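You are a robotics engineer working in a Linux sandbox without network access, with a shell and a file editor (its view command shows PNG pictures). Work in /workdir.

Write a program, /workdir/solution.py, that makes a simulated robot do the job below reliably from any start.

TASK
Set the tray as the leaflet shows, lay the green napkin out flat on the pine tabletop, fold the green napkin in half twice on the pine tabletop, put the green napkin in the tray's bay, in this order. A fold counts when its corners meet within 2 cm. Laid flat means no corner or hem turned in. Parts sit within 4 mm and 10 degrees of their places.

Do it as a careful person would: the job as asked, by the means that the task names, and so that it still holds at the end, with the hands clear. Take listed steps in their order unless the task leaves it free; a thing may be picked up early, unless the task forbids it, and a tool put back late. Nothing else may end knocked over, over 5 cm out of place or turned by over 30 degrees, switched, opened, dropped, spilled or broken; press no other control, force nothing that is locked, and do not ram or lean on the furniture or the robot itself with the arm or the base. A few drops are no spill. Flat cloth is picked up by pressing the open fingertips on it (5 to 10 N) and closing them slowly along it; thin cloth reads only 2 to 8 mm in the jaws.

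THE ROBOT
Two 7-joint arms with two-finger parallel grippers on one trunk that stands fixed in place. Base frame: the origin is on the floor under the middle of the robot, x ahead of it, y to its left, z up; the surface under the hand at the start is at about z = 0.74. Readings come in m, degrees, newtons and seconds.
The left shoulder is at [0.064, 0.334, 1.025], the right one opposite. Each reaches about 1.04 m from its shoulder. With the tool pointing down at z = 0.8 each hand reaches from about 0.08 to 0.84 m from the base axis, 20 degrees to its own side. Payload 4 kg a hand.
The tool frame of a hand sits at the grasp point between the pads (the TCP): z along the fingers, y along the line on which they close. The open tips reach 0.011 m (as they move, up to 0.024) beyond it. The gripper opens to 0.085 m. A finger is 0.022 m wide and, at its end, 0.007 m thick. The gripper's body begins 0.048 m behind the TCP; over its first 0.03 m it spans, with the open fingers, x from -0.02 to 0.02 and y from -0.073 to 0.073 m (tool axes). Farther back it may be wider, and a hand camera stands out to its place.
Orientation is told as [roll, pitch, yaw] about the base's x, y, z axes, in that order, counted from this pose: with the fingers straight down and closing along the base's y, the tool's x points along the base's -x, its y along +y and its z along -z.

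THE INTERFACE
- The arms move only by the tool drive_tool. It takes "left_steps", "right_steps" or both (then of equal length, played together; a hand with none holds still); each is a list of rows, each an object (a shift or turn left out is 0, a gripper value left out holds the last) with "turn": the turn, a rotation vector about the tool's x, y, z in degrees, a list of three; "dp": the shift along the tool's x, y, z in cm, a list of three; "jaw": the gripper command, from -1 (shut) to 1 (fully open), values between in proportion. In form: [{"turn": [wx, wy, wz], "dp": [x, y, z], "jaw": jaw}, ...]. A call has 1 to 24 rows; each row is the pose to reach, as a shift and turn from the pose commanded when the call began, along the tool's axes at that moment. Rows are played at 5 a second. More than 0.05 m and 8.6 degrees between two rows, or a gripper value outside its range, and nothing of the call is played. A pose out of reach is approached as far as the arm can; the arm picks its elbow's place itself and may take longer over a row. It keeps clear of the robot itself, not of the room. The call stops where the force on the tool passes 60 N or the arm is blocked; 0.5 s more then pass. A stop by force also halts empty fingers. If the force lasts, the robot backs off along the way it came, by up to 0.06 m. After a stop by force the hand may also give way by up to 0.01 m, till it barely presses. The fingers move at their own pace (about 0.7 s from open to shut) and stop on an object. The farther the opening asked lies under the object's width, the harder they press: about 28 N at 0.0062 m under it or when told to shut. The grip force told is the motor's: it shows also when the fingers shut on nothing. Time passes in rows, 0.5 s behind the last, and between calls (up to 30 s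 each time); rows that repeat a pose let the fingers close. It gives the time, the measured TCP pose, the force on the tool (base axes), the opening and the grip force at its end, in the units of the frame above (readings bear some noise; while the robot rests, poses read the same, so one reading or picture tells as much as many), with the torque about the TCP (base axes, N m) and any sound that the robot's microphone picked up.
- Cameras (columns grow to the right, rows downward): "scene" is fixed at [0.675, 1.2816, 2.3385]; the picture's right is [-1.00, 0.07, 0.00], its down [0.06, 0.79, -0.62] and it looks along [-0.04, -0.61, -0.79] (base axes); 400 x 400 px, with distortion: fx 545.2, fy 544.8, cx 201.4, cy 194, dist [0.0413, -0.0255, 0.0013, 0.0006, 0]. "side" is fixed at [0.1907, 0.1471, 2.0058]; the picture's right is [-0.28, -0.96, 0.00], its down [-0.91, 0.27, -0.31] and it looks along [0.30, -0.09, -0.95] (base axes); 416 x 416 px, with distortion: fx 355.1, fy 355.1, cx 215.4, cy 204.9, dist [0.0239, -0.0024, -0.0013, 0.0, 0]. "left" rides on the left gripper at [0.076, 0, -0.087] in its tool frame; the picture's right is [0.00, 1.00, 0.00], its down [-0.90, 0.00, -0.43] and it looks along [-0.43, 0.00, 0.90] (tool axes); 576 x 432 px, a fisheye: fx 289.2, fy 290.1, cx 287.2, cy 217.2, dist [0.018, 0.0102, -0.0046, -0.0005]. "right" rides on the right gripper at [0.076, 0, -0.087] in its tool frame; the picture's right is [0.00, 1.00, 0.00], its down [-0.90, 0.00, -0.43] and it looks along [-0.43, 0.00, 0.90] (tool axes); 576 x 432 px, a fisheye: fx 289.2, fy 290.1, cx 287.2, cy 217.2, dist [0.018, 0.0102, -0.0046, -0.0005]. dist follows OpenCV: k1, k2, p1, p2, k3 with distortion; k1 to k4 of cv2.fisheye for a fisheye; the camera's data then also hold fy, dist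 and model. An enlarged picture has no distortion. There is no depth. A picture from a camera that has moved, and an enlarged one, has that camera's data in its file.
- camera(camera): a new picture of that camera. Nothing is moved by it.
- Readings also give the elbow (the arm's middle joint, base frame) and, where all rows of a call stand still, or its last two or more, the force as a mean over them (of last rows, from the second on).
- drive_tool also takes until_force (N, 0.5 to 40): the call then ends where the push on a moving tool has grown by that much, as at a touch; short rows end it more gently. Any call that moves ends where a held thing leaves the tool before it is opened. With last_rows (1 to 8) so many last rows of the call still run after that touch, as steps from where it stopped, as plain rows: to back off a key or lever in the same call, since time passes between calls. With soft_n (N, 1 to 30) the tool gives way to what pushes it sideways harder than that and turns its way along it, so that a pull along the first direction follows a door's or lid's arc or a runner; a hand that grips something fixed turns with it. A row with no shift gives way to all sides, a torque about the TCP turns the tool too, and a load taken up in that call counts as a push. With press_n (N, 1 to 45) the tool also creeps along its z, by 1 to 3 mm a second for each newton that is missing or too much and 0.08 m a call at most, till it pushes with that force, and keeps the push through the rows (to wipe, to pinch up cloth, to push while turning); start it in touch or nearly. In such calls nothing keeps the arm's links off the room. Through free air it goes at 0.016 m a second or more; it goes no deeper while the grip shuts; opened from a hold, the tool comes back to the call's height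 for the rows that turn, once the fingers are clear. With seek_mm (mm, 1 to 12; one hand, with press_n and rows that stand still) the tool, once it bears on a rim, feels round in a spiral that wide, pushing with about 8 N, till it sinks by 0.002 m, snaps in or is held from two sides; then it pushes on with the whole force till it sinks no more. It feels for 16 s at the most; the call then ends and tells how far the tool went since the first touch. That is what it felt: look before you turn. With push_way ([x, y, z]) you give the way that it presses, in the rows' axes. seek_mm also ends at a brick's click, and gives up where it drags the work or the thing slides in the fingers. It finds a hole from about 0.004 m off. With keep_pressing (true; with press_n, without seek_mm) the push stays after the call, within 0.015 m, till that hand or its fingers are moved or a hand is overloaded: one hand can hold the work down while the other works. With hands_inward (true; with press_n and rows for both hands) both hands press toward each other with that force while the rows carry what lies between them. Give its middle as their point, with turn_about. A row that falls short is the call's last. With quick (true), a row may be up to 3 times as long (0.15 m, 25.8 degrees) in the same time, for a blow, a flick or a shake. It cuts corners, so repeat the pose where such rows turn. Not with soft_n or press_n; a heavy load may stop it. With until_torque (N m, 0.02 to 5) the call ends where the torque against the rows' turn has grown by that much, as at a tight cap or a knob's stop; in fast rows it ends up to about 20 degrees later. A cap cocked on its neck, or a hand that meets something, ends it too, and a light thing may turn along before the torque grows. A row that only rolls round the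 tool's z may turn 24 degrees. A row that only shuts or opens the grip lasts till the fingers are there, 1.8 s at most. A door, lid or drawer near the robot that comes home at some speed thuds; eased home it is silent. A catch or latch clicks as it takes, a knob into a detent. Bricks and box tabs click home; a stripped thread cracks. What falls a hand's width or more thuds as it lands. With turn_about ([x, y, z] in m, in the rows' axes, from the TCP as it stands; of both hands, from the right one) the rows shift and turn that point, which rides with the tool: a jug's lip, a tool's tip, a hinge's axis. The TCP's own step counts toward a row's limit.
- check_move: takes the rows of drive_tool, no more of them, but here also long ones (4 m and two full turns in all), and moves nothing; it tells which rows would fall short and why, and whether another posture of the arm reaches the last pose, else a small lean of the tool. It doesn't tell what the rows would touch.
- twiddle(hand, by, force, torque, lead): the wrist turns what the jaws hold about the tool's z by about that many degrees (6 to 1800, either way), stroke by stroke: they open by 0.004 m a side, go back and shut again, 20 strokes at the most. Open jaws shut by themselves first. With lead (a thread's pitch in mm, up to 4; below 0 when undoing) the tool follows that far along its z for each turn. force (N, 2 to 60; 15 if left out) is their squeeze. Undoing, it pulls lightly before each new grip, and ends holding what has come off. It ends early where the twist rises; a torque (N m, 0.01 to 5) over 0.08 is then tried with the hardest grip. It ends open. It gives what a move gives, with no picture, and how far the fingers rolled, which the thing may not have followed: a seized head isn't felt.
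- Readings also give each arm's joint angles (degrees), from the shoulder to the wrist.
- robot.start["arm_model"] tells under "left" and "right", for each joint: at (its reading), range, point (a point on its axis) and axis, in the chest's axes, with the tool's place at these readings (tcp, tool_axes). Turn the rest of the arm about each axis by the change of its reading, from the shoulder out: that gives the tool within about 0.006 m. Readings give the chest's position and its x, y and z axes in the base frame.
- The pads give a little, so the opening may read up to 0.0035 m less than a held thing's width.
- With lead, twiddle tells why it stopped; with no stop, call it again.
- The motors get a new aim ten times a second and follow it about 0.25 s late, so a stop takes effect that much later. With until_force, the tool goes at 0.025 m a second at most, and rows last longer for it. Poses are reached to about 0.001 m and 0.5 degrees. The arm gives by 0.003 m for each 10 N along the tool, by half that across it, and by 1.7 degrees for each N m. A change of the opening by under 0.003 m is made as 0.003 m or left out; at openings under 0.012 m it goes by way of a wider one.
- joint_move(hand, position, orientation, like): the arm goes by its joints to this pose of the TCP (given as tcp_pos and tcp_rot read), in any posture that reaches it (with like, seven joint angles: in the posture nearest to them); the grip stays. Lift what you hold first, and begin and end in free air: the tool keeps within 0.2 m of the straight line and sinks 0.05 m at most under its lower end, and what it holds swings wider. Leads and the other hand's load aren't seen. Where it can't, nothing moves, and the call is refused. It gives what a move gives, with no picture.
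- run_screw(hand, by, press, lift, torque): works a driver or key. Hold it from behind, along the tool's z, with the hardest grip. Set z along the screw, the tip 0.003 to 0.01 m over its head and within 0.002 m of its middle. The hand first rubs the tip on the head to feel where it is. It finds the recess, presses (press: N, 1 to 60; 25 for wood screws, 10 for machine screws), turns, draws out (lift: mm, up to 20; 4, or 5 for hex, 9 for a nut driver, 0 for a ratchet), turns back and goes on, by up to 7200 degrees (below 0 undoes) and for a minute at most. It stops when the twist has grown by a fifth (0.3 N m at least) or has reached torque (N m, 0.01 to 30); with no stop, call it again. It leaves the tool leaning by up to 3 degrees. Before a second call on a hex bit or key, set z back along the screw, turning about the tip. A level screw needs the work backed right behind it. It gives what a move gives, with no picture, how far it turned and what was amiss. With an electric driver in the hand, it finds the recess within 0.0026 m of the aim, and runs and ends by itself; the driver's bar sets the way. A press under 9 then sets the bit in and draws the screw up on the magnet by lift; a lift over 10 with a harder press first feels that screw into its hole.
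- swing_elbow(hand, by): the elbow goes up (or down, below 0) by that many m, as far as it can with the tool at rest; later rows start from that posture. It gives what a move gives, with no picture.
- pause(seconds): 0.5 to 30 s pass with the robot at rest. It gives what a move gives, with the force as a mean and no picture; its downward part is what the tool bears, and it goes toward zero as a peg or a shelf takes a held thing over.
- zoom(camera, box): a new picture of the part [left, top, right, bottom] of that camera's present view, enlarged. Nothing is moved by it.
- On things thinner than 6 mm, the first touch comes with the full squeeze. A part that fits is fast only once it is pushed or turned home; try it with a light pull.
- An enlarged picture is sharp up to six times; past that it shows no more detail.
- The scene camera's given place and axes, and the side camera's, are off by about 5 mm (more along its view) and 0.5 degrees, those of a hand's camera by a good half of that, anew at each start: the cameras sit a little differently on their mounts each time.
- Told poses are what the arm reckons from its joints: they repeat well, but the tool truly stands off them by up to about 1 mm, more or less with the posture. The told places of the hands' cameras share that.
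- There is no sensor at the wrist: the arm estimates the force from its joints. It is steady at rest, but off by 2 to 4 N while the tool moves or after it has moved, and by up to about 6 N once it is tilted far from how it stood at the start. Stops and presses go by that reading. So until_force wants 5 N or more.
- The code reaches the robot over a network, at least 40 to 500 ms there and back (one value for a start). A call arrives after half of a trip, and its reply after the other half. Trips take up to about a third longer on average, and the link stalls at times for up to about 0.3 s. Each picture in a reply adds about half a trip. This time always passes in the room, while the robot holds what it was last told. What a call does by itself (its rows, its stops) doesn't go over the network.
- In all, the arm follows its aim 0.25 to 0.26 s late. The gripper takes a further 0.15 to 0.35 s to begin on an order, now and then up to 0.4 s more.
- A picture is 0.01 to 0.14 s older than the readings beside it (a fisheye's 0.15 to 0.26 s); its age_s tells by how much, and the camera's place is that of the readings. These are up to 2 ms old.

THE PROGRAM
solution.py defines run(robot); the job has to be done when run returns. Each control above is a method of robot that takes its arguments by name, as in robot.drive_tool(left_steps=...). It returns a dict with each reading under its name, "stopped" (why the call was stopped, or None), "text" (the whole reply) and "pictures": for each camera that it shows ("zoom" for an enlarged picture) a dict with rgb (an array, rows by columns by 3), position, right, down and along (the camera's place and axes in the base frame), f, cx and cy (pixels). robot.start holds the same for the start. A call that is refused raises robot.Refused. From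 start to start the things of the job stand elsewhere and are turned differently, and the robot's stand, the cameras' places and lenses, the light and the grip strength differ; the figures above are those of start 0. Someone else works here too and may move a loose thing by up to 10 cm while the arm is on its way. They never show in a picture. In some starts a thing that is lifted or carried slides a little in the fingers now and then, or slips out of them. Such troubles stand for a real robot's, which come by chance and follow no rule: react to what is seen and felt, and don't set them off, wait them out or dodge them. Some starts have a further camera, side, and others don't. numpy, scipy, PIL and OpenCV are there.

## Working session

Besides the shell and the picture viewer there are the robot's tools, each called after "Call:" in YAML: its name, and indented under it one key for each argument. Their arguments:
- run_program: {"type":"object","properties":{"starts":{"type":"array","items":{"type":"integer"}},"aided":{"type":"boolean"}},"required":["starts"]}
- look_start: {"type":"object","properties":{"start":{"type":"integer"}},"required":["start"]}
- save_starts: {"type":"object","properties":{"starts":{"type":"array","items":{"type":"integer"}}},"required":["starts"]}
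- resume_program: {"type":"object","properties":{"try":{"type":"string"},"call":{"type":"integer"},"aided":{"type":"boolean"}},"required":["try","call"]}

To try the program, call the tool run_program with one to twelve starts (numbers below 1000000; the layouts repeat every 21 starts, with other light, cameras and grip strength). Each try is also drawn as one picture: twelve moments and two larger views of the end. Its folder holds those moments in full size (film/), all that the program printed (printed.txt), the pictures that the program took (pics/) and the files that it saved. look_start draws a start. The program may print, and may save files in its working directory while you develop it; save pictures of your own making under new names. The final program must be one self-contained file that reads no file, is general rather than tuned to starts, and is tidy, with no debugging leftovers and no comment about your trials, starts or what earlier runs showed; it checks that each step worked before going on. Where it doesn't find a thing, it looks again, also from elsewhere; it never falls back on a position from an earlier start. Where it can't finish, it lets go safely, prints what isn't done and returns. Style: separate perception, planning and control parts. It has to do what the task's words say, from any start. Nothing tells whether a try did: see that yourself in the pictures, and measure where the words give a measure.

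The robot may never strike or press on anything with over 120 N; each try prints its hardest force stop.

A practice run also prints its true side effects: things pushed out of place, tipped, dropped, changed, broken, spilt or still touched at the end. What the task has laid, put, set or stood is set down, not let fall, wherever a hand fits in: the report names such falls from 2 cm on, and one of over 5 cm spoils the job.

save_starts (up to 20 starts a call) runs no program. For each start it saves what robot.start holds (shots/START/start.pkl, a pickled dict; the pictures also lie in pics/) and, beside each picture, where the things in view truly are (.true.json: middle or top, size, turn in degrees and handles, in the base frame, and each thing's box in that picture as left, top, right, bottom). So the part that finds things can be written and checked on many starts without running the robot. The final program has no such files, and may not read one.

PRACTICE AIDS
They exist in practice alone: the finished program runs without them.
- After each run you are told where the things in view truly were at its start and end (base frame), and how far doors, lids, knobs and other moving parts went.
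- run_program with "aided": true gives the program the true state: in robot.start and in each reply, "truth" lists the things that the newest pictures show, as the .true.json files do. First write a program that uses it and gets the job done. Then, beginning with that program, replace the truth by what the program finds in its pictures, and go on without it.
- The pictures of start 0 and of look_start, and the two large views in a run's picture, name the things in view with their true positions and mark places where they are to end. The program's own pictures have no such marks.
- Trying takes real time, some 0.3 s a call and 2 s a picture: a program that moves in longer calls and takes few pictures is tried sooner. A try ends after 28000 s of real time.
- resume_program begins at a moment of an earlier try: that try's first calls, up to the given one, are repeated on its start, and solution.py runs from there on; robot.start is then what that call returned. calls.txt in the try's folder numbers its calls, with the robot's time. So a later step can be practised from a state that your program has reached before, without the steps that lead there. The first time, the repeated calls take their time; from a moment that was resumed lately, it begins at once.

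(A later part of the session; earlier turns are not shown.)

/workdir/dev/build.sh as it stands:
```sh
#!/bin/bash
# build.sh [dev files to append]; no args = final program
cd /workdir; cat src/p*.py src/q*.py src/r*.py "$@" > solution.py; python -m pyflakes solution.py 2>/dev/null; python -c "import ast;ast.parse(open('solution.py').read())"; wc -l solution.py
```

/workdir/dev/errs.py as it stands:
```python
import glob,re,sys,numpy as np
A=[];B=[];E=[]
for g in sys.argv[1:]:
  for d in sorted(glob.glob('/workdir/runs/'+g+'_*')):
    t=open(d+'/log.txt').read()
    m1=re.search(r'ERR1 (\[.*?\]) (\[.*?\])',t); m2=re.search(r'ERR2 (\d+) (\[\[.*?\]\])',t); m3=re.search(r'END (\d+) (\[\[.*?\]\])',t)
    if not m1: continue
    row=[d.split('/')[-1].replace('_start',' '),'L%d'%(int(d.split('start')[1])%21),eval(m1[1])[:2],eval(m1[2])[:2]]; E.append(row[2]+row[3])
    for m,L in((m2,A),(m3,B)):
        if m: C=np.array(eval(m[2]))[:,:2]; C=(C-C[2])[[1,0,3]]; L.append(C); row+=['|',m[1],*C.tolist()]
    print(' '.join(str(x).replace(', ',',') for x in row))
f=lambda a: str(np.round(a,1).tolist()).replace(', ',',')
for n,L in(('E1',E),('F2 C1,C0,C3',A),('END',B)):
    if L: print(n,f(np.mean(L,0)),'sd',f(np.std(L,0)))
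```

```bash
cd /workdir; dev/build.sh dev/dbg.py dev/drops.py; python dev/errs.py 033 034 035 036 2>/dev/null | tail -50; ls runs | cut -d_ -f1 | uniq -c | tail -12
```

```text
2063 solution.py
033 214 L4 [-1,5] [8,-3] | 9 [-5,-7] [-8,1] [-7,-4]
033 216 L6 [-3,3] [9,-5] | 13 [-8,-7] [-1,5] [-6,-2] | 11 [10,-6] [0,0] [6,-6]
033 222 L12 [-3,4] [12,0] | 17 [-1,-11] [3,5] [2,0] | 17 [16,5] [0,3] [0,2]
033 224 L14 [-3,6] [11,-2] | 9 [-6,-7] [-3,1] [-3,-7] | 12 [12,-4] [5,-3] [11,-5]
034 214 L4 [2,-1] [-3,-9] | 17 [-11,5] [-9,-1] [-17,-1] | 22 [-2,-9] [10,-6] [8,-21]
034 215 L5 [-6,5] [6,-3] | 12 [-4,-5] [-3,2] [-3,-10] | 16 [10,-1] [8,-2] [16,-1]
034 218 L8 [-5,-2] [2,-5] | 14 [-6,-3] [4,4] [-7,-5] | 13 [1,-8] [0,4] [6,-8]
034 223 L13 [-3,-1] [-1,-7] | 10 [-7,2] [-4,5] [-9,-3] | 12 [0,-6] [2,-3] [6,-10]
034 226 L16 [1,0] [4,-5] | 9 [-8,-2] [-5,3] [-8,0] | 11 [4,-6] [2,-5] [3,-10]
034 227 L17 [1,-5] [1,-15] | 18 [-16,0] [-4,5] [-17,3] | 22 [2,-15] [4,-5] [5,-21]
034 228 L18 [-1,-2] [-1,-9] | 12 [-9,2] [-3,4] [-11,-3] | 14 [2,-8] [2,-1] [9,-10]
034 229 L19 [-4,-7] [2,-10] | 13 [-10,-3] [0,6] [-11,0] | 16 [5,-7] [-2,2] [6,-12]
035 231 L0 [-4,0] [13,-4] | 13 [-8,-10] [-1,1] [-4,-7] | 14 [14,-3] [1,0] [4,-6]
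035 232 L1 [2,-1] [11,-6] | 16 [-7,-11] [1,3] [-7,0] | 16 [13,-1] [1,0] [-1,-9]
035 238 L7 [1,10] [3,-4] | 5 [-5,-2] [0,-1] [-2,1] | 9 [4,-4] [5,1] [0,-7]
035 240 L9 [-4,-1] [4,-6] | 11 [-7,-3] [-4,6] [-10,-3] | 14 [8,-2] [2,2] [9,-10]
035 241 L10 [1,-3] [-2,-11] | 13 [-11,2] [-3,5] [-12,1] | 17 [3,-13] [3,-5] [3,-17]
035 242 L11 [-2,3] [3,-4] | 9 [-4,-4] [-7,4] [-7,-3] | 15 [4,-4] [1,-8] [4,-14]
035 243 L12 [1,-1] [-1,-7] | 16 [-9,3] [5,-5] [0,-10] | 16 [2,-8] [9,7] [9,-3]
035 245 L14 [-5,1] [9,-6] | 10 [-7,-7] [-2,2] [-6,-6] | 14 [12,-4] [4,-2] [12,-6]
E1 [-1.8,0.6,4.5,-6.0] sd [2.5,3.9,4.9,3.4]
F2 C1,C0,C3 [[-7.4,-3.4],[-2.2,2.8],[-7.2,-3.0]] sd [[3.1,4.6],[3.6,2.7],[4.8,3.6]]
END [[6.3,-5.5],[3.0,-1.1],[6.1,-9.2]] sd [[5.2,4.3],[3.1,3.7],[4.2,5.9]]
      2 029
     12 030
      3 031
      5 032
     12 033
     12 034
     12 035
      6 036
      6 037
      1 038
      1 039
      8 040
```

Call:
run_program:
  starts: [404,406,410,415,417,419]
  aided: true

```text
start 404: the program ran to its end; ended at 339 s after 168 calls; force stops 0; side effects: none; picture: runs/041_start404/film.png
truly, at the start (base frame, m): copper cup middle [0.712, -0.355, 0.76], turned -81.0 degrees; copper cup middle [0.793, -0.422, 0.76], turned 95.0 degrees; salt shaker middle [0.677, -0.426, 0.769], turned -126.0 degrees; pepper shaker middle [0.543, -0.457, 0.769], turned -40.0 degrees; mini white pumpkin middle [0.515, -0.229, 0.76], turned 24.0 degrees; mini orange pumpkin middle [0.641, -0.226, 0.761], turned -86.0 degrees; thanks card middle [0.873, -0.305, 0.776], turned -56.0 degrees; votive candle middle [0.582, -0.39, 0.774], turned -141.0 degrees; votive candle middle [0.726, -0.225, 0.774], turned -30.0 degrees; green napkin middle [0.58, 0.285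, 0.739], its own corners [[0.398, 0.392, 0.675], [0.472, 0.062, 0.741], [0.802, 0.182, 0.741], [0.676, 0.512, 0.741]], 100% lying open; pine tabletop top [0.74, 0.1, 0.74], turned -90.0 degrees; tray's bay top [0.584, -0.07, 0.748], turned -90.0 degrees; guest tray middle [0.645, -0.07, 0.753], turned -90.0 degrees
truly, at the end (base frame, m): copper cup middle [0.783, 0.003, 0.776], turned 30.0 degrees; copper cup middle [0.777, -0.137, 0.784], turned 42.0 degrees; salt shaker middle [0.677, -0.426, 0.769], turned -126.0 degrees; pepper shaker middle [0.543, -0.457, 0.769], turned -40.0 degrees; mini white pumpkin middle [0.515, -0.229, 0.76], turned 24.0 degrees; mini orange pumpkin middle [0.641, -0.226, 0.761], turned -86.0 degrees; thanks card middle [0.873, -0.305, 0.776], turned -56.0 degrees; votive candle middle [0.582, -0.39, 0.774], turned -141.0 degrees; votive candle middle [0.726, -0.225, 0.774], turned -30.0 degrees; green napkin middle [0.58, 0.285, 0.739], its own corners [[0.398, 0.392, 0.675], [0.472, 0.062, 0.741], [0.802, 0.182, 0.741], [0.676, 0.512, 0.741]], 100% lying open; pine tabletop top [0.74, 0.1, 0.74], turned -90.0 degrees; tray's bay top [0.584, -0.07, 0.748], turned -90.0 degrees; guest tray middle [0.645, -0.07, 0.753], turned -90.0 degrees; card block middle [0.873, -0.305, 0.748], turned -56.0 degrees; tray leaflet middle [0.949, 0.05, 0.873], turned -90.0 degrees

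start 406: the program ran to its end; ended at 773 s after 406 calls; force stops 0; side effects: none; picture: runs/041_start406/film.png
truly, at the start (base frame, m): copper cup middle [0.383, -0.336, 0.76], turned -115.0 degrees; copper cup middle [0.587, -0.254, 0.76], turned 168.0 degrees; salt shaker middle [0.516, -0.291, 0.769], turned 90.0 degrees; pepper shaker middle [0.454, -0.352, 0.769], turned -86.0 degrees; mini white pumpkin middle [0.367, -0.241, 0.76], turned 33.0 degrees; mini orange pumpkin middle [0.459, -0.267, 0.761], turned -92.0 degrees; thanks card middle [0.703, -0.28, 0.776], turned -91.0 degrees; votive candle middle [0.804, -0.21, 0.774], turned 124.0 degrees; votive candle middle [0.613, -0.352, 0.774], turned 24.0 degrees; green napkin middle [0.524, 0.246, 0.74], its own corners [[0.307, 0.384, 0.741], [0.387, 0.04, 0.748], [0.73, 0.113, 0.741], [0.65, 0.457, 0.741]], 100% lying open; pine tabletop top [0.64, 0.1, 0.74], turned -90.0 degrees; tray's bay top [0.484, -0.07, 0.748], turned -90.0 degrees; card block middle [0.703, -0.28, 0.748], turned -91.0 degrees; guest tray middle [0.545, -0.07, 0.753], turned -90.0 degrees; tray leaflet middle [0.849, 0.05, 0.873], turned -90.0 degrees
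truly, at the end (base frame, m): copper cup middle [0.682, 0.003, 0.776], turned 9.0 degrees; copper cup middle [0.683, -0.144, 0.776], turned 105.0 degrees; salt shaker middle [0.625, 0.01, 0.785], turned 92.0 degrees; pepper shaker middle [0.626, -0.151, 0.785], turned 163.0 degrees; mini white pumpkin middle [0.624, -0.043, 0.776], turned -89.0 degrees; mini orange pumpkin middle [0.625, -0.099, 0.777], turned -90.0 degrees; thanks card middle [0.687, -0.07, 0.786], turned -90.0 degrees; votive candle middle [0.684, -0.143, 0.794], turned -7.0 degrees; votive candle middle [0.683, 0.003, 0.794], turned 24.0 degrees; green napkin middle [0.524, 0.246, 0.74], its own corners [[0.307, 0.384, 0.741], [0.387, 0.04, 0.748], [0.73, 0.113, 0.741], [0.65, 0.457, 0.741]], 100% lying open; pine tabletop top [0.64, 0.1, 0.74], turned -90.0 degrees; tray's bay top [0.484, -0.07, 0.748], turned -90.0 degrees; guest tray middle [0.545, -0.07, 0.753], turned -90.0 degrees; card block middle [0.703, -0.28, 0.748], turned -91.0 degrees; tray leaflet middle [0.849, 0.05, 0.873], turned -90.0 degrees

start 410: the program ran to its end; ended at 484 s after 271 calls; force stops 0; side effects: none; picture: runs/041_start410/film.png
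truly, at the start (base frame, m): copper cup middle [0.535, -0.532, 0.76], turned -39.0 degrees; copper cup middle [0.641, -0.358, 0.76], turned -1.0 degrees; salt shaker middle [0.421, -0.343, 0.769], turned -52.0 degrees; pepper shaker middle [0.4, -0.451, 0.769], turned -128.0 degrees; mini white pumpkin middle [0.751, -0.452, 0.76], turned 46.0 degrees; mini orange pumpkin middle [0.506, -0.343, 0.761], turned -93.0 degrees; thanks card middle [0.841, -0.331, 0.776], turned -127.0 degrees; votive candle middle [0.58, -0.35, 0.774], turned -103.0 degrees; votive candle middle [0.644, -0.45, 0.774], turned 24.0 degrees; green napkin middle [0.579, 0.159, 0.74], its own corners [[0.397, 0.34, 0.741], [0.402, -0.013, 0.741], [0.752, -0.015, 0.741], [0.748, 0.338, 0.741]], 100% lying open; pine tabletop top [0.69, 0.0, 0.74], turned -90.0 degrees; tray's bay top [0.534, -0.17, 0.748], turned -90.0 degrees; guest tray middle [0.595, -0.17, 0.753], turned -90.0 degrees; tray leaflet middle [0.899, -0.05, 0.873], turned -90.0 degrees
truly, at the end (base frame, m): copper cup middle [0.733, -0.096, 0.776], turned -39.0 degrees; copper cup middle [0.733, -0.245, 0.776], turned -1.0 degrees; salt shaker middle [0.421, -0.343, 0.769], turned -52.0 degrees; pepper shaker middle [0.4, -0.451, 0.769], turned -128.0 degrees; mini white pumpkin middle [0.676, -0.142, 0.776], turned -90.0 degrees; mini orange pumpkin middle [0.578, -0.308, 0.761], turned -155.0 degrees; thanks card middle [0.737, -0.171, 0.786], turned -90.0 degrees; votive candle middle [0.733, -0.097, 0.794], turned -163.0 degrees; votive candle middle [0.734, -0.244, 0.794], turned 118.0 degrees; green napkin middle [0.579, 0.159, 0.74], its own corners [[0.397, 0.34, 0.741], [0.402, -0.013, 0.741], [0.752,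 -0.015, 0.741], [0.748, 0.338, 0.741]], 100% lying open; pine tabletop top [0.69, 0.0, 0.74], turned -90.0 degrees; tray's bay top [0.534, -0.17, 0.748], turned -90.0 degrees; guest tray middle [0.595, -0.17, 0.753], turned -90.0 degrees; card block middle [0.84, -0.332, 0.748], turned -127.0 degrees

start 415: the program ran to its end; ended at 431 s after 224 calls; force stops 0; side effects: none; picture: runs/041_start415/film.png
truly, at the start (base frame, m): copper cup middle [0.711, -0.3, 0.76], turned -128.0 degrees; copper cup middle [0.347, -0.411, 0.76], turned -74.0 degrees; salt shaker middle [0.569, -0.274, 0.769], turned 119.0 degrees; pepper shaker middle [0.33, -0.316, 0.769], turned 64.0 degrees; mini white pumpkin middle [0.612, -0.423, 0.76], turned -25.0 degrees; mini orange pumpkin middle [0.409, -0.23, 0.761], turned -112.0 degrees; thanks card middle [0.646, -0.284, 0.776], turned -90.0 degrees; votive candle middle [0.466, -0.305, 0.774], turned 120.0 degrees; votive candle middle [0.454, -0.43, 0.774], turned 77.0 degrees; green napkin middle [0.483, 0.231, 0.741], its own corners [[0.34, 0.444, 0.741], [0.275, 0.097, 0.741], [0.617, 0.045, 0.77], [0.684, 0.372, 0.741]], 100% lying open; pine tabletop top [0.59, 0.1, 0.74], turned -90.0 degrees; tray's bay top [0.434, -0.07, 0.748], turned -90.0 degrees; guest tray middle [0.495, -0.07, 0.753], turned -90.0 degrees; card block middle [0.646, -0.284, 0.748], turned -90.0 degrees; tray leaflet middle [0.799, 0.05, 0.873], turned -90.0 degrees
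truly, at the end (base frame, m): copper cup middle [0.633, -0.145, 0.776], turned -166.0 degrees; copper cup middle [0.634, 0.004, 0.776], turned -101.0 degrees; salt shaker middle [0.569, -0.274, 0.769], turned 119.0 degrees; pepper shaker middle [0.33, -0.316, 0.769], turned 64.0 degrees; mini white pumpkin middle [0.612, -0.423, 0.76], turned -25.0 degrees; mini orange pumpkin middle [0.409, -0.23, 0.761], turned -112.0 degrees; thanks card middle [0.646, -0.284, 0.776], turned -90.0 degrees; votive candle middle [0.466, -0.305, 0.774], turned 120.0 degrees; votive candle middle [0.604, -0.077, 0.784], turned 90.0 degrees; green napkin middle [0.483, 0.231, 0.741], its own corners [[0.34, 0.444, 0.741], [0.275, 0.097, 0.741], [0.617, 0.045, 0.77], [0.684, 0.372, 0.741]], 100% lying open; pine tabletop top [0.59, 0.1, 0.74], turned -90.0 degrees; tray's bay top [0.434, -0.07, 0.748], turned -90.0 degrees; guest tray middle [0.495, -0.07, 0.753], turned -90.0 degrees; tray leaflet middle [0.799, 0.05, 0.873], turned -90.0 degrees; card block middle [0.646, -0.284, 0.748], turned -90.0 degrees

start 417: the program ran to its end; ended at 1066 s after 537 calls; force stops 0; side effects: none; picture: runs/041_start417/film.png
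truly, at the start (base frame, m): copper cup middle [0.638, -0.241, 0.76], turned -69.0 degrees; copper cup middle [0.703, -0.386, 0.76], turned 73.0 degrees; salt shaker middle [0.474, -0.324, 0.769], turned 88.0 degrees; pepper shaker middle [0.625, -0.308, 0.769], turned 128.0 degrees; mini white pumpkin middle [0.602, -0.414, 0.76], turned 115.0 degrees; mini orange pumpkin middle [0.524, -0.243, 0.761], turned -82.0 degrees; thanks card middle [0.806, -0.31, 0.776], turned -88.0 degrees; votive candle middle [0.884, -0.233, 0.774], turned 67.0 degrees; votive candle middle [0.528, -0.446, 0.774], turned -59.0 degrees; green napkin middle [0.617, 0.316, 0.74], its own corners [[0.391, 0.434, 0.73], [0.499, 0.098, 0.741], [0.835, 0.201, 0.741], [0.724, 0.537, 0.741]], 100% lying open; pine tabletop top [0.74, 0.1, 0.74], turned -90.0 degrees; tray's bay top [0.584, -0.07, 0.748], turned -90.0 degrees; guest tray middle [0.645, -0.07, 0.753], turned -90.0 degrees
truly, at the end (base frame, m): copper cup middle [0.783, 0.004, 0.776], turned 20.0 degrees; copper cup middle [0.782, -0.144, 0.776], turned 73.0 degrees; salt shaker middle [0.474, -0.324, 0.769], turned 88.0 degrees; pepper shaker middle [0.625, -0.308, 0.769], turned 128.0 degrees; mini white pumpkin middle [0.602, -0.414, 0.76], turned 115.0 degrees; mini orange pumpkin middle [0.524, -0.243, 0.761], turned -82.0 degrees; thanks card middle [0.806, -0.31, 0.776], turned -88.0 degrees; votive candle middle [0.657, -0.487, 0.758], turned -109.0 degrees; votive candle middle [0.784, 0.004, 0.794], turned 128.0 degrees; green napkin middle [0.617, 0.316, 0.74], its own corners [[0.391, 0.434, 0.73], [0.499, 0.098, 0.741], [0.835, 0.201, 0.741], [0.724, 0.537, 0.741]], 100% lying open; pine tabletop top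 [0.74, 0.1, 0.74], turned -90.0 degrees; tray's bay top [0.584, -0.07, 0.748], turned -90.0 degrees

start 419: the program ran to its end; ended at 238 s after 128 calls; force stops 0; side effects: none; picture: runs/041_start419/film.png
truly, at the start (base frame, m): copper cup middle [0.573, -0.331, 0.76], turned 1.0 degrees; copper cup middle [0.757, -0.292, 0.76], turned -137.0 degrees; salt shaker middle [0.609, -0.273, 0.769], turned -99.0 degrees; pepper shaker middle [0.381, -0.467, 0.769], turned -22.0 degrees; mini white pumpkin middle [0.546, -0.429, 0.76], turned 47.0 degrees; mini orange pumpkin middle [0.444, -0.281, 0.761], turned -120.0 degrees; thanks card middle [0.668, -0.37, 0.776], turned -96.0 degrees; votive candle middle [0.453, -0.359, 0.774], turned 74.0 degrees; votive candle middle [0.379, -0.393, 0.774], turned -136.0 degrees; green napkin middle [0.499, 0.214, 0.74], its own corners [[0.297, 0.371, 0.735], [0.344, 0.021, 0.741], [0.692, 0.062, 0.741], [0.644, 0.412, 0.741]], 100% lying open; pine tabletop top [0.64, 0.05, 0.74], turned -90.0 degrees; tray's bay top [0.484, -0.12, 0.748], turned -90.0 degrees; card block middle [0.668, -0.37, 0.748], turned -96.0 degrees; guest tray middle [0.545, -0.12, 0.753], turned -90.0 degrees; tray leaflet middle [0.84, 0.008, 0.873], turned -89.0 degrees
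truly, at the end (base frame, m): copper cup middle [0.683, -0.045, 0.776], turned -82.0 degrees; copper cup middle [0.714, -0.33, 0.763], turned 171.0 degrees; salt shaker middle [0.609, -0.273, 0.769], turned -99.0 degrees; pepper shaker middle [0.381, -0.467, 0.769], turned -22.0 degrees; mini white pumpkin middle [0.546, -0.429, 0.76], turned 47.0 degrees; mini orange pumpkin middle [0.444, -0.281, 0.761], turned -120.0 degrees; thanks card middle [0.668, -0.37, 0.776], turned -96.0 degrees; votive candle middle [0.453, -0.359, 0.774], turned 74.0 degrees; votive candle middle [0.379, -0.393, 0.774], turned -136.0 degrees; green napkin middle [0.499, 0.214, 0.74], its own corners [[0.297, 0.371, 0.735], [0.344, 0.021, 0.741], [0.692, 0.062, 0.741], [0.644, 0.412, 0.741]], 100% lying open; pine tabletop top [0.64, 0.05, 0.74], turned -90.0 degrees; tray's bay top [0.484, -0.12, 0.748], turned -90.0 degrees; card block middle [0.668, -0.37, 0.748], turned -96.0 degrees; guest tray middle [0.545, -0.12, 0.753], turned -90.0 degrees; tray leaflet middle [0.84, 0.008, 0.873], turned -89.0 degrees
```

```bash
cd /workdir; cat dev/dsum.sh; dev/dsum.sh 041 | cut -c1-330
```

```text
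#!/bin/bash
cd /workdir; for d in runs/$1_*; do echo "== ${d#runs/}"; grep -E "DROP|LYING|PRINT|Error|stop |REFUSED|FAIL|TROUBLE" $d/log.txt | sed -E 's/, /,/g; s/ search([0-9]+) [a-z0-9,]*/ S\1/g; s/ T \[[^]]*\] [-0-9.]+//g; s/ E[0-9]+//g; s/ h[0-9]+\/[0-9]+\/[0-9]+//; s/ seen [0-9.]+ \[[^]]*\] -?[0-9]+ set (\[[^]]*\]|None)//; s/ gap 0.0 / /; s/LOST at \[[^]]*\]//; s/ t[0-9]+ n/ n/; s/Not done.*//; s/ +/ /g' | cut -c1-${2:-230}; done
== 041_start404
E5 coppcup k7 S3 look 0.93 [-2,0,0] g30/-20/0 gap 0.0452 DROP az105 [([37,-232,23],90),([149,-353,20],0)] FAIL n48
coppcup k14 look 0.82 LYING az-77 t90 [-1,-1,0,'tilt',90] g-77/22/0 top0.1 g102/22/0 top3.2 gap 0.0448 stand h122 [1,82,-13,41,-45,95,127] [-2,0,-4] gap 0.0448 [([-61,49,52],1),([150,-353,20],0)] FAIL n75
coppcup k23 look 0.98 [-1,1,0] g0/-10/0 gap 0.0456 DROP az124 [([140,72,36],0),([134,-68,44],69)] FAIL n117
coppcup k27 S6 look 0.58 LYING az-59 t90 [0,-8,5,'tilt',69] g132/36/0 top0.6 g-138/36/0 top0.5 TROUBLE the copper cup has toppled and cannot be stood up from where it lies coppcup k36 look 0.57 LYING az-59 t90 [-1,-7,5,'tilt',69] 
PRINT Stopped because the copper cup has toppled and cannot be stood up from where it lies. 
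== 041_start406
E105 coppcup k7 S3 look 1.0 [0,0,0] g-80/-10/80 gap 0.0456 DROP az81 [([-60,-160,20],0),([43,-184,20],0)] FAIL n47
coppcup k18 look 1.0 [-1,0,0] g-30/0/0 gap 0.0449 DROP az-75 [([137,74,36],0),([79,-89,47],65)] FAIL n84
coppcup k22 look 0.69 LYING az-96 t90 [-2,-7,2,'tilt',65] g-96/30/0 top1.6 gap 0.0461 stand h-76 [58,74,15,50,31,95,-134] [0,0,0] gap 0.0461 [([138,74,36],0),([-12,-1,44],25)] FAIL n103
votican k34 look 1.0 [-2,0,0] g-130/20/20 MOVED FAIL n145
votican k36 look 1.0 [-2,0,0] g-130/20/20 MOVED gap 0.0355 DROP az99 [([130,-146,34],0),([139,73,54],0)] FAIL n166
whitpum k48 look 0.87 [-1,0,0,0] g120/0/-122 gap 0.0381 DROP az103 [([8,-47,26],97)] FAIL n223
 stop 239 carry whitpum stopped in row 14 (right hand): the arm was blocked (upper arm on some [-20. 14. -18. 90. 5. 77. 2.] [-22. 64. -48. 87. -3. 46. 99.] [0.1551,0.3708,1.433] [0.4059,-0.4752,1.216] [0.4603,0.3789,1.0513] [0.53
whitpum k53 look 0.98 LYING az-76 t89 [0,-3,1,2,'tilt',97] g-76/36/0 top0.2 g104/36/0 top2.0 gap 0.0376 gap 0.0376 [([-12,-3,59],16)] FAIL n249
saltsha k68 look 1.0 [-2,0,0] g-50/-10/0 gap 0.0313 DROP az97 [([-12,-150,16],90)] FAIL n307
saltsha k72 look 0.7 LYING az98 t89 [-2,0,0,'tilt',90] g98/22/0 top3.2 gap 0.0316 stand h137 [1,76,-10,54,-37,101,140] [0,0,0] gap 0.0316 [([-63,0,60],2)] FAIL n328
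peppsha k80 look 1.0 [-2,0,0] g50/0/0 gap 0.0313 DROP az-5 [([-64,-217,16],90)] FAIL n366
peppsha k84 look 0.59 LYING az2 t90 [-1,-3,0,'tilt',90] g2/36/0 top3.8 gap 0.0332 gap 0.0328 [([-62,0,61],8)] FAIL n386
TROUBLE tray done
PRINT Stopped because tray done. 
== 041_start410
votican k18 look 1.0 [-2,0,0] g0/-10/0 gap 0.0357 DROP az115 [([-1,-147,34],0),([51,-280,34],0)] FAIL n83
votican k26 look 1.0 [-2,0,0] g0/0/0 gap 0.0357 DROP az75 [([139,73,54],0),([58,-281,18],90)] FAIL n120
votican k30 look 0.83 LYING az72 t90 [-2,-2,0,'tilt',90] g72/36/0 top3.2 gap 0.0357 gap 0.0357 [([139,74,54],0),([-12,-49,66],1)] FAIL n140
whitpum k42 look 0.91 [-2,0,0,0] g130/0/-136 gap 0.0376 DROP az-71 [([14,35,27],85)] FAIL n196
whitpum k47 look 0.97 LYING az-144 t90 [0,1,0,176,'tilt',85] g-132/30/0 top1.4 gap 0.0363 stand h-91 [43,75,19,52,28,93,-132] [0,-1,0] gap 0.0363 [([-13,-51,49],15)] FAIL n215
oranpum k56 look 0.82 [-2,0,0,0] g-40/0/3 gap 0.0367 DROP az76 [([-17,-138,21],0)] FAIL n256
oranpum k61 look 0.84 [-1,0,0,0] TROUBLE the hand has no room to take the mini orange pumpkin oranpum k63 look 0.84 [-2,0,0,0] TROUBLE the hand has no room to take the mini orange pumpkin oranpum k65 look 0.85 [-2,0,0,0] TROUBLE t
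PRINT Stopped because the hand has no room to take the mini orange pumpkin. 
== 041_start415
E31 coppcup k7 S2 look 1.0 [-2,-1,0] g0/0/0 gap 0.0444 DROP az127 [([217,-231,20],0),([81,-28,46],91)] FAIL n45
coppcup k13 look 0.75 LYING az126 t90 [-1,0,3,'tilt',91] g126/36/0 top2.4 gap 0.0447 gap 0.0447 [([218,-230,20],0),([-13,3,50],2)] FAIL n66
coppcup k25 look 0.95 [-2,-1,0] g0/0/0 gap 0.0456 DROP az142 [([151,-53,49],90),([141,74,36],0)] FAIL n112
coppcup k29 look 0.7 LYING az-36 t89 [-2,-1,0,'tilt',90] g-36/22/0 top0.3 g144/30/0 top2.5 gap 0.0453 stand h144 [6,73,-6,54,-33,100,143] [0,0,0] gap 0.0453 [([-12,0,51],1),([141,74,36],0)] FAIL n141
votican k43 look 1.0 [-2,0,0] g0/0/0 gap 0.0357 DROP az171 [([-27,-234,34],0),([111,-6,44],90)] FAIL n194
votican k47 look 0.88 LYING az-180 t89 [1,0,0,'tilt',90] g168/30/0 top0.6 TROUBLE the votive candle has toppled and cannot be stood up from where it lies votican k49 look 0.85 LYING az-180 t89 [2,-1,0,'tilt',90] g168/30/0 top0.7 T
PRINT Stopped because the votive candle has toppled and cannot be stood up from where it lies. 
== 041_start417
E2 coppcup k7 S3 look 1.0 [-3,0,0] g50/-20/-20 gap 0.0459 DROP az-147 [([144,-57,46],0),([60,-317,20],0)] FAIL n46
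 stop 56 carry coppcup stopped in row 10 (right hand): the held thing left the tool; the comm
coppcup k14 look 1.0 [-4,-1,0] g20/-20/0 gap 0.0459 gap 0.032 [([141,45,47],4),([61,-315,20],0)] FAIL n63
votican k26 look 1.0 [-2,0,0] g-60/-20/70 gap 0.036 DROP az-127 [([242,-162,34],0),([-27,-180,18],90)] FAIL n120
votican k30 look 0.63 LYING az36 t90 [-6,-1,0,'tilt',90] g36/14/0 top1.3 gap 0.0356 stand h-64 [58,80,10,48,52,99,-132] [0,0,1] gap 0.0356 [([242,-162,34],0),([-62,0,69],1)] FAIL n139
votican k38 look 1.0 [-4,1,0] g0/-28/0 gap 0.0356 DROP az163 [([15,-417,18],90),([142,74,54],0)] FAIL n179
votican k42 S8 S8 S22 TROUBLE no votive candle was found votican k84 S11 S11 S11 S11 TROUBLE the votive candle did not show in a close look votican k136 S8 S8 S11 S8 TROUBLE the votive candle did not show in a close look
PRINT Stopped because the votive candle did not show in a close look. 
== 041_start419
E51 coppcup k7 S2 look 1.0 [-1,0,0] g0/-10/0 gap 0.046 DROP az-54 [([-3,-204,23],90),([213,-174,20],0)] FAIL n45
coppcup k13 look 0.87 LYING az-54 t90 [0,-2,0,'tilt',90] g-54/36/0 top3.4 gap 0.0456 gap 0.0456 [([-11,0,50],1),([215,-172,20],0)] FAIL n65
 stop 97 carry coppcup stopped in row 6 (right hand): the held thing left the tool; the comma
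coppcup k22 look 0.95 [-3,0,0] g0/-10/0 gap 0.0448 gap 0.0248 [([141,74,36],0),([172,-211,23],90)] FAIL n104
coppcup k26 look 0.66 LYING az84 t90 [-1,1,0,'tilt',90] g84/30/0 top-0.0 TROUBLE the copper cup has toppled and cannot be stood up from where it lies coppcup k28 look 0.69 LYING az-96 t90 [-2,0,0,'tilt',90] g84/30/0 top0.0 TROUBLE
PRINT Stopped because the copper cup has toppled and cannot be stood up from where it lies. 
```

```bash
cd /workdir; sed -n 228,243p runs/041_start406/calls.txt | cut -c1-200; grep -n "whitpum" runs/041_start406/log.txt | cut -c1-600; cat dev/t48.py; cat dev/t45.py | head -40
```

```text
228 440.0 s drive_tool
229 440.2 s zoom
230 441.3 s drive_tool
231 446.1 s drive_tool
232 449.5 s drive_tool
233 450.7 s drive_tool
234 450.8 s zoom
235 452.3 s drive_tool
236 455.3 s drive_tool
237 457.6 s drive_tool
238 460.5 s drive_tool
239 464.6 s drive_tool
240 467.2 s swing_elbow
241 467.3 s camera
242 470.0 s drive_tool
243 471.6 s drive_tool
12:whitpum k48 look 0.87 [-1, 0, 0, 0] g120/0/-122  gap 0.0381  DROP az103 LOST at [14, -76, 131] gap 0.0 [([8, -47, 26], 97)] E37 T [1.1, 0.8] 0.2 seen 0.0 [0, -1] -110 set [72, 75, 16, 78, 'tilt', 97] FAIL t428 n223
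13:  stop 239 carry whitpum stopped in row 14 (right hand): the arm was blocked (upper arm on some [-20.  14. -18.  90.   5.  77.   2.] [-22.  64. -48.  87.  -3.  46.  99.] [0.1551, 0.3708, 1.433] [0.4059, -0.4752, 1.216] [0.4603, 0.3789, 1.0513] [0.5364, -0.0842, 0.8152]
14:whitpum k53 look 0.98 LYING az-76 t89 [0, -3, 1, 2, 'tilt', 97] E3 g-76/36/0 top0.2 g104/36/0 top2.0 gap 0.0376  h59/45/59 E8 LOST at [-10, -7, 41] gap 0.0376 [([-12, -3, 59], 16)] T [-0.0, -0.5] 0.3 seen 0.0 [0, -1] 11 set [89, 38, 8, 57] E35 FAIL t483 n249
15:whitpum k58 look 0.9 [-1, 0, 0, 0] E45 g-60/0/57  gap 0.0381  h32/46/50 T [-1.1, 0.7] 0.2 aim [-0.2, 0.8] 0.0 0.89 [-2, 1, 1, -1] z0.2 T [0.9, -1.1] 0.4 seen 0.89 [-1, 1] 0 set [0, 0, 0, -1] OK t515 n268
from lib import *
ims=[];lab=[]
for a in sys.argv[2:]:
    d,ks=a.split(':'); R=recs(d if '_' in d else sys.argv[1]+'_start'+d)
    for k in ks.split(','):
        r=R[int(k)]; ims.append(rs(bgr(r['pic']['rgb']),260)); lab.append('%s:%s %s'%(d[-3:],k,r['tag'][:4]))
show(ims,6,lab)
from lib import *
T=pickle.load(open('lying.pk','rb'))
for t in sorted(T,key=lambda t:t['kind']):
    kind=KINDS[t['kind']]
    if t['tilt']<60 or kind is CARD: continue
    s='%s:%d %s %s t%d'%(t['d'][-3:],t['k'],t['kind'][:6],t['where'],t['tilt'])
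    for key,half in (('find',.135),('close',.03)):
        p=pic2(t[key]); F=spot_toppled(p,kind,t['c'],half,t['tray'])
        hit=[f for f in F if norm((f.middle-t['c'])[:2])<.02]
        if hit:
            f=hit[0]; s+=' | %.2f %s az%+d top %.2f/%.2f'%(f.support,mm(f.middle-t['c']),wrap(f.yaw-t['az']),top_signs(p,f),top_signs(p,turned_over(f)))
        else: s+=' | none'
        s+=' '+','.join('%.2f'%f.support for f in F if f not in hit)
    if hit:
        if abs(wrap(f.yaw-t['az']))>90: f=turned_over(f)
        s+=' ends '+' '.join('%s:%.2f'%(r['tag'][3:6],top_signs(pic2(r),f if r['tag'][3]=='0' else turned_over(f))) for r in t['ends'])
    print(s.replace(', ',','))
```

```bash
cd /workdir/dev; python t48.py 041 417:39,40,41,42,43,44 415:46,47,48 419:26,27 404:27,33,34,35 410:61; grep "votican k4" ../runs/041_start417/log.txt | cut -c1-400
```

```text
votican k42 search8 pepps10,whitp10,votic7,salts9,thanc10,oranp7 search8 pepps10,whitp9,votic6,salts9,thanc10,oranp7 E28 E64 E59 E76 E62 E62 E45 E53 E70 E40 E66 E51 E69 E57 E67 E33 E88 E60 E55 search22 thanc10,oranp7,pepps10,salts9,whitp9 TROUBLE no votive candle was found votican k84 E53 E62 E78 E59 E63 E45 E53 E74 search11 oranp8,salts10,pepps10,votic5,thanc10,whitp9 E46 E63 E75 E55 E58 E42 E93 
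```

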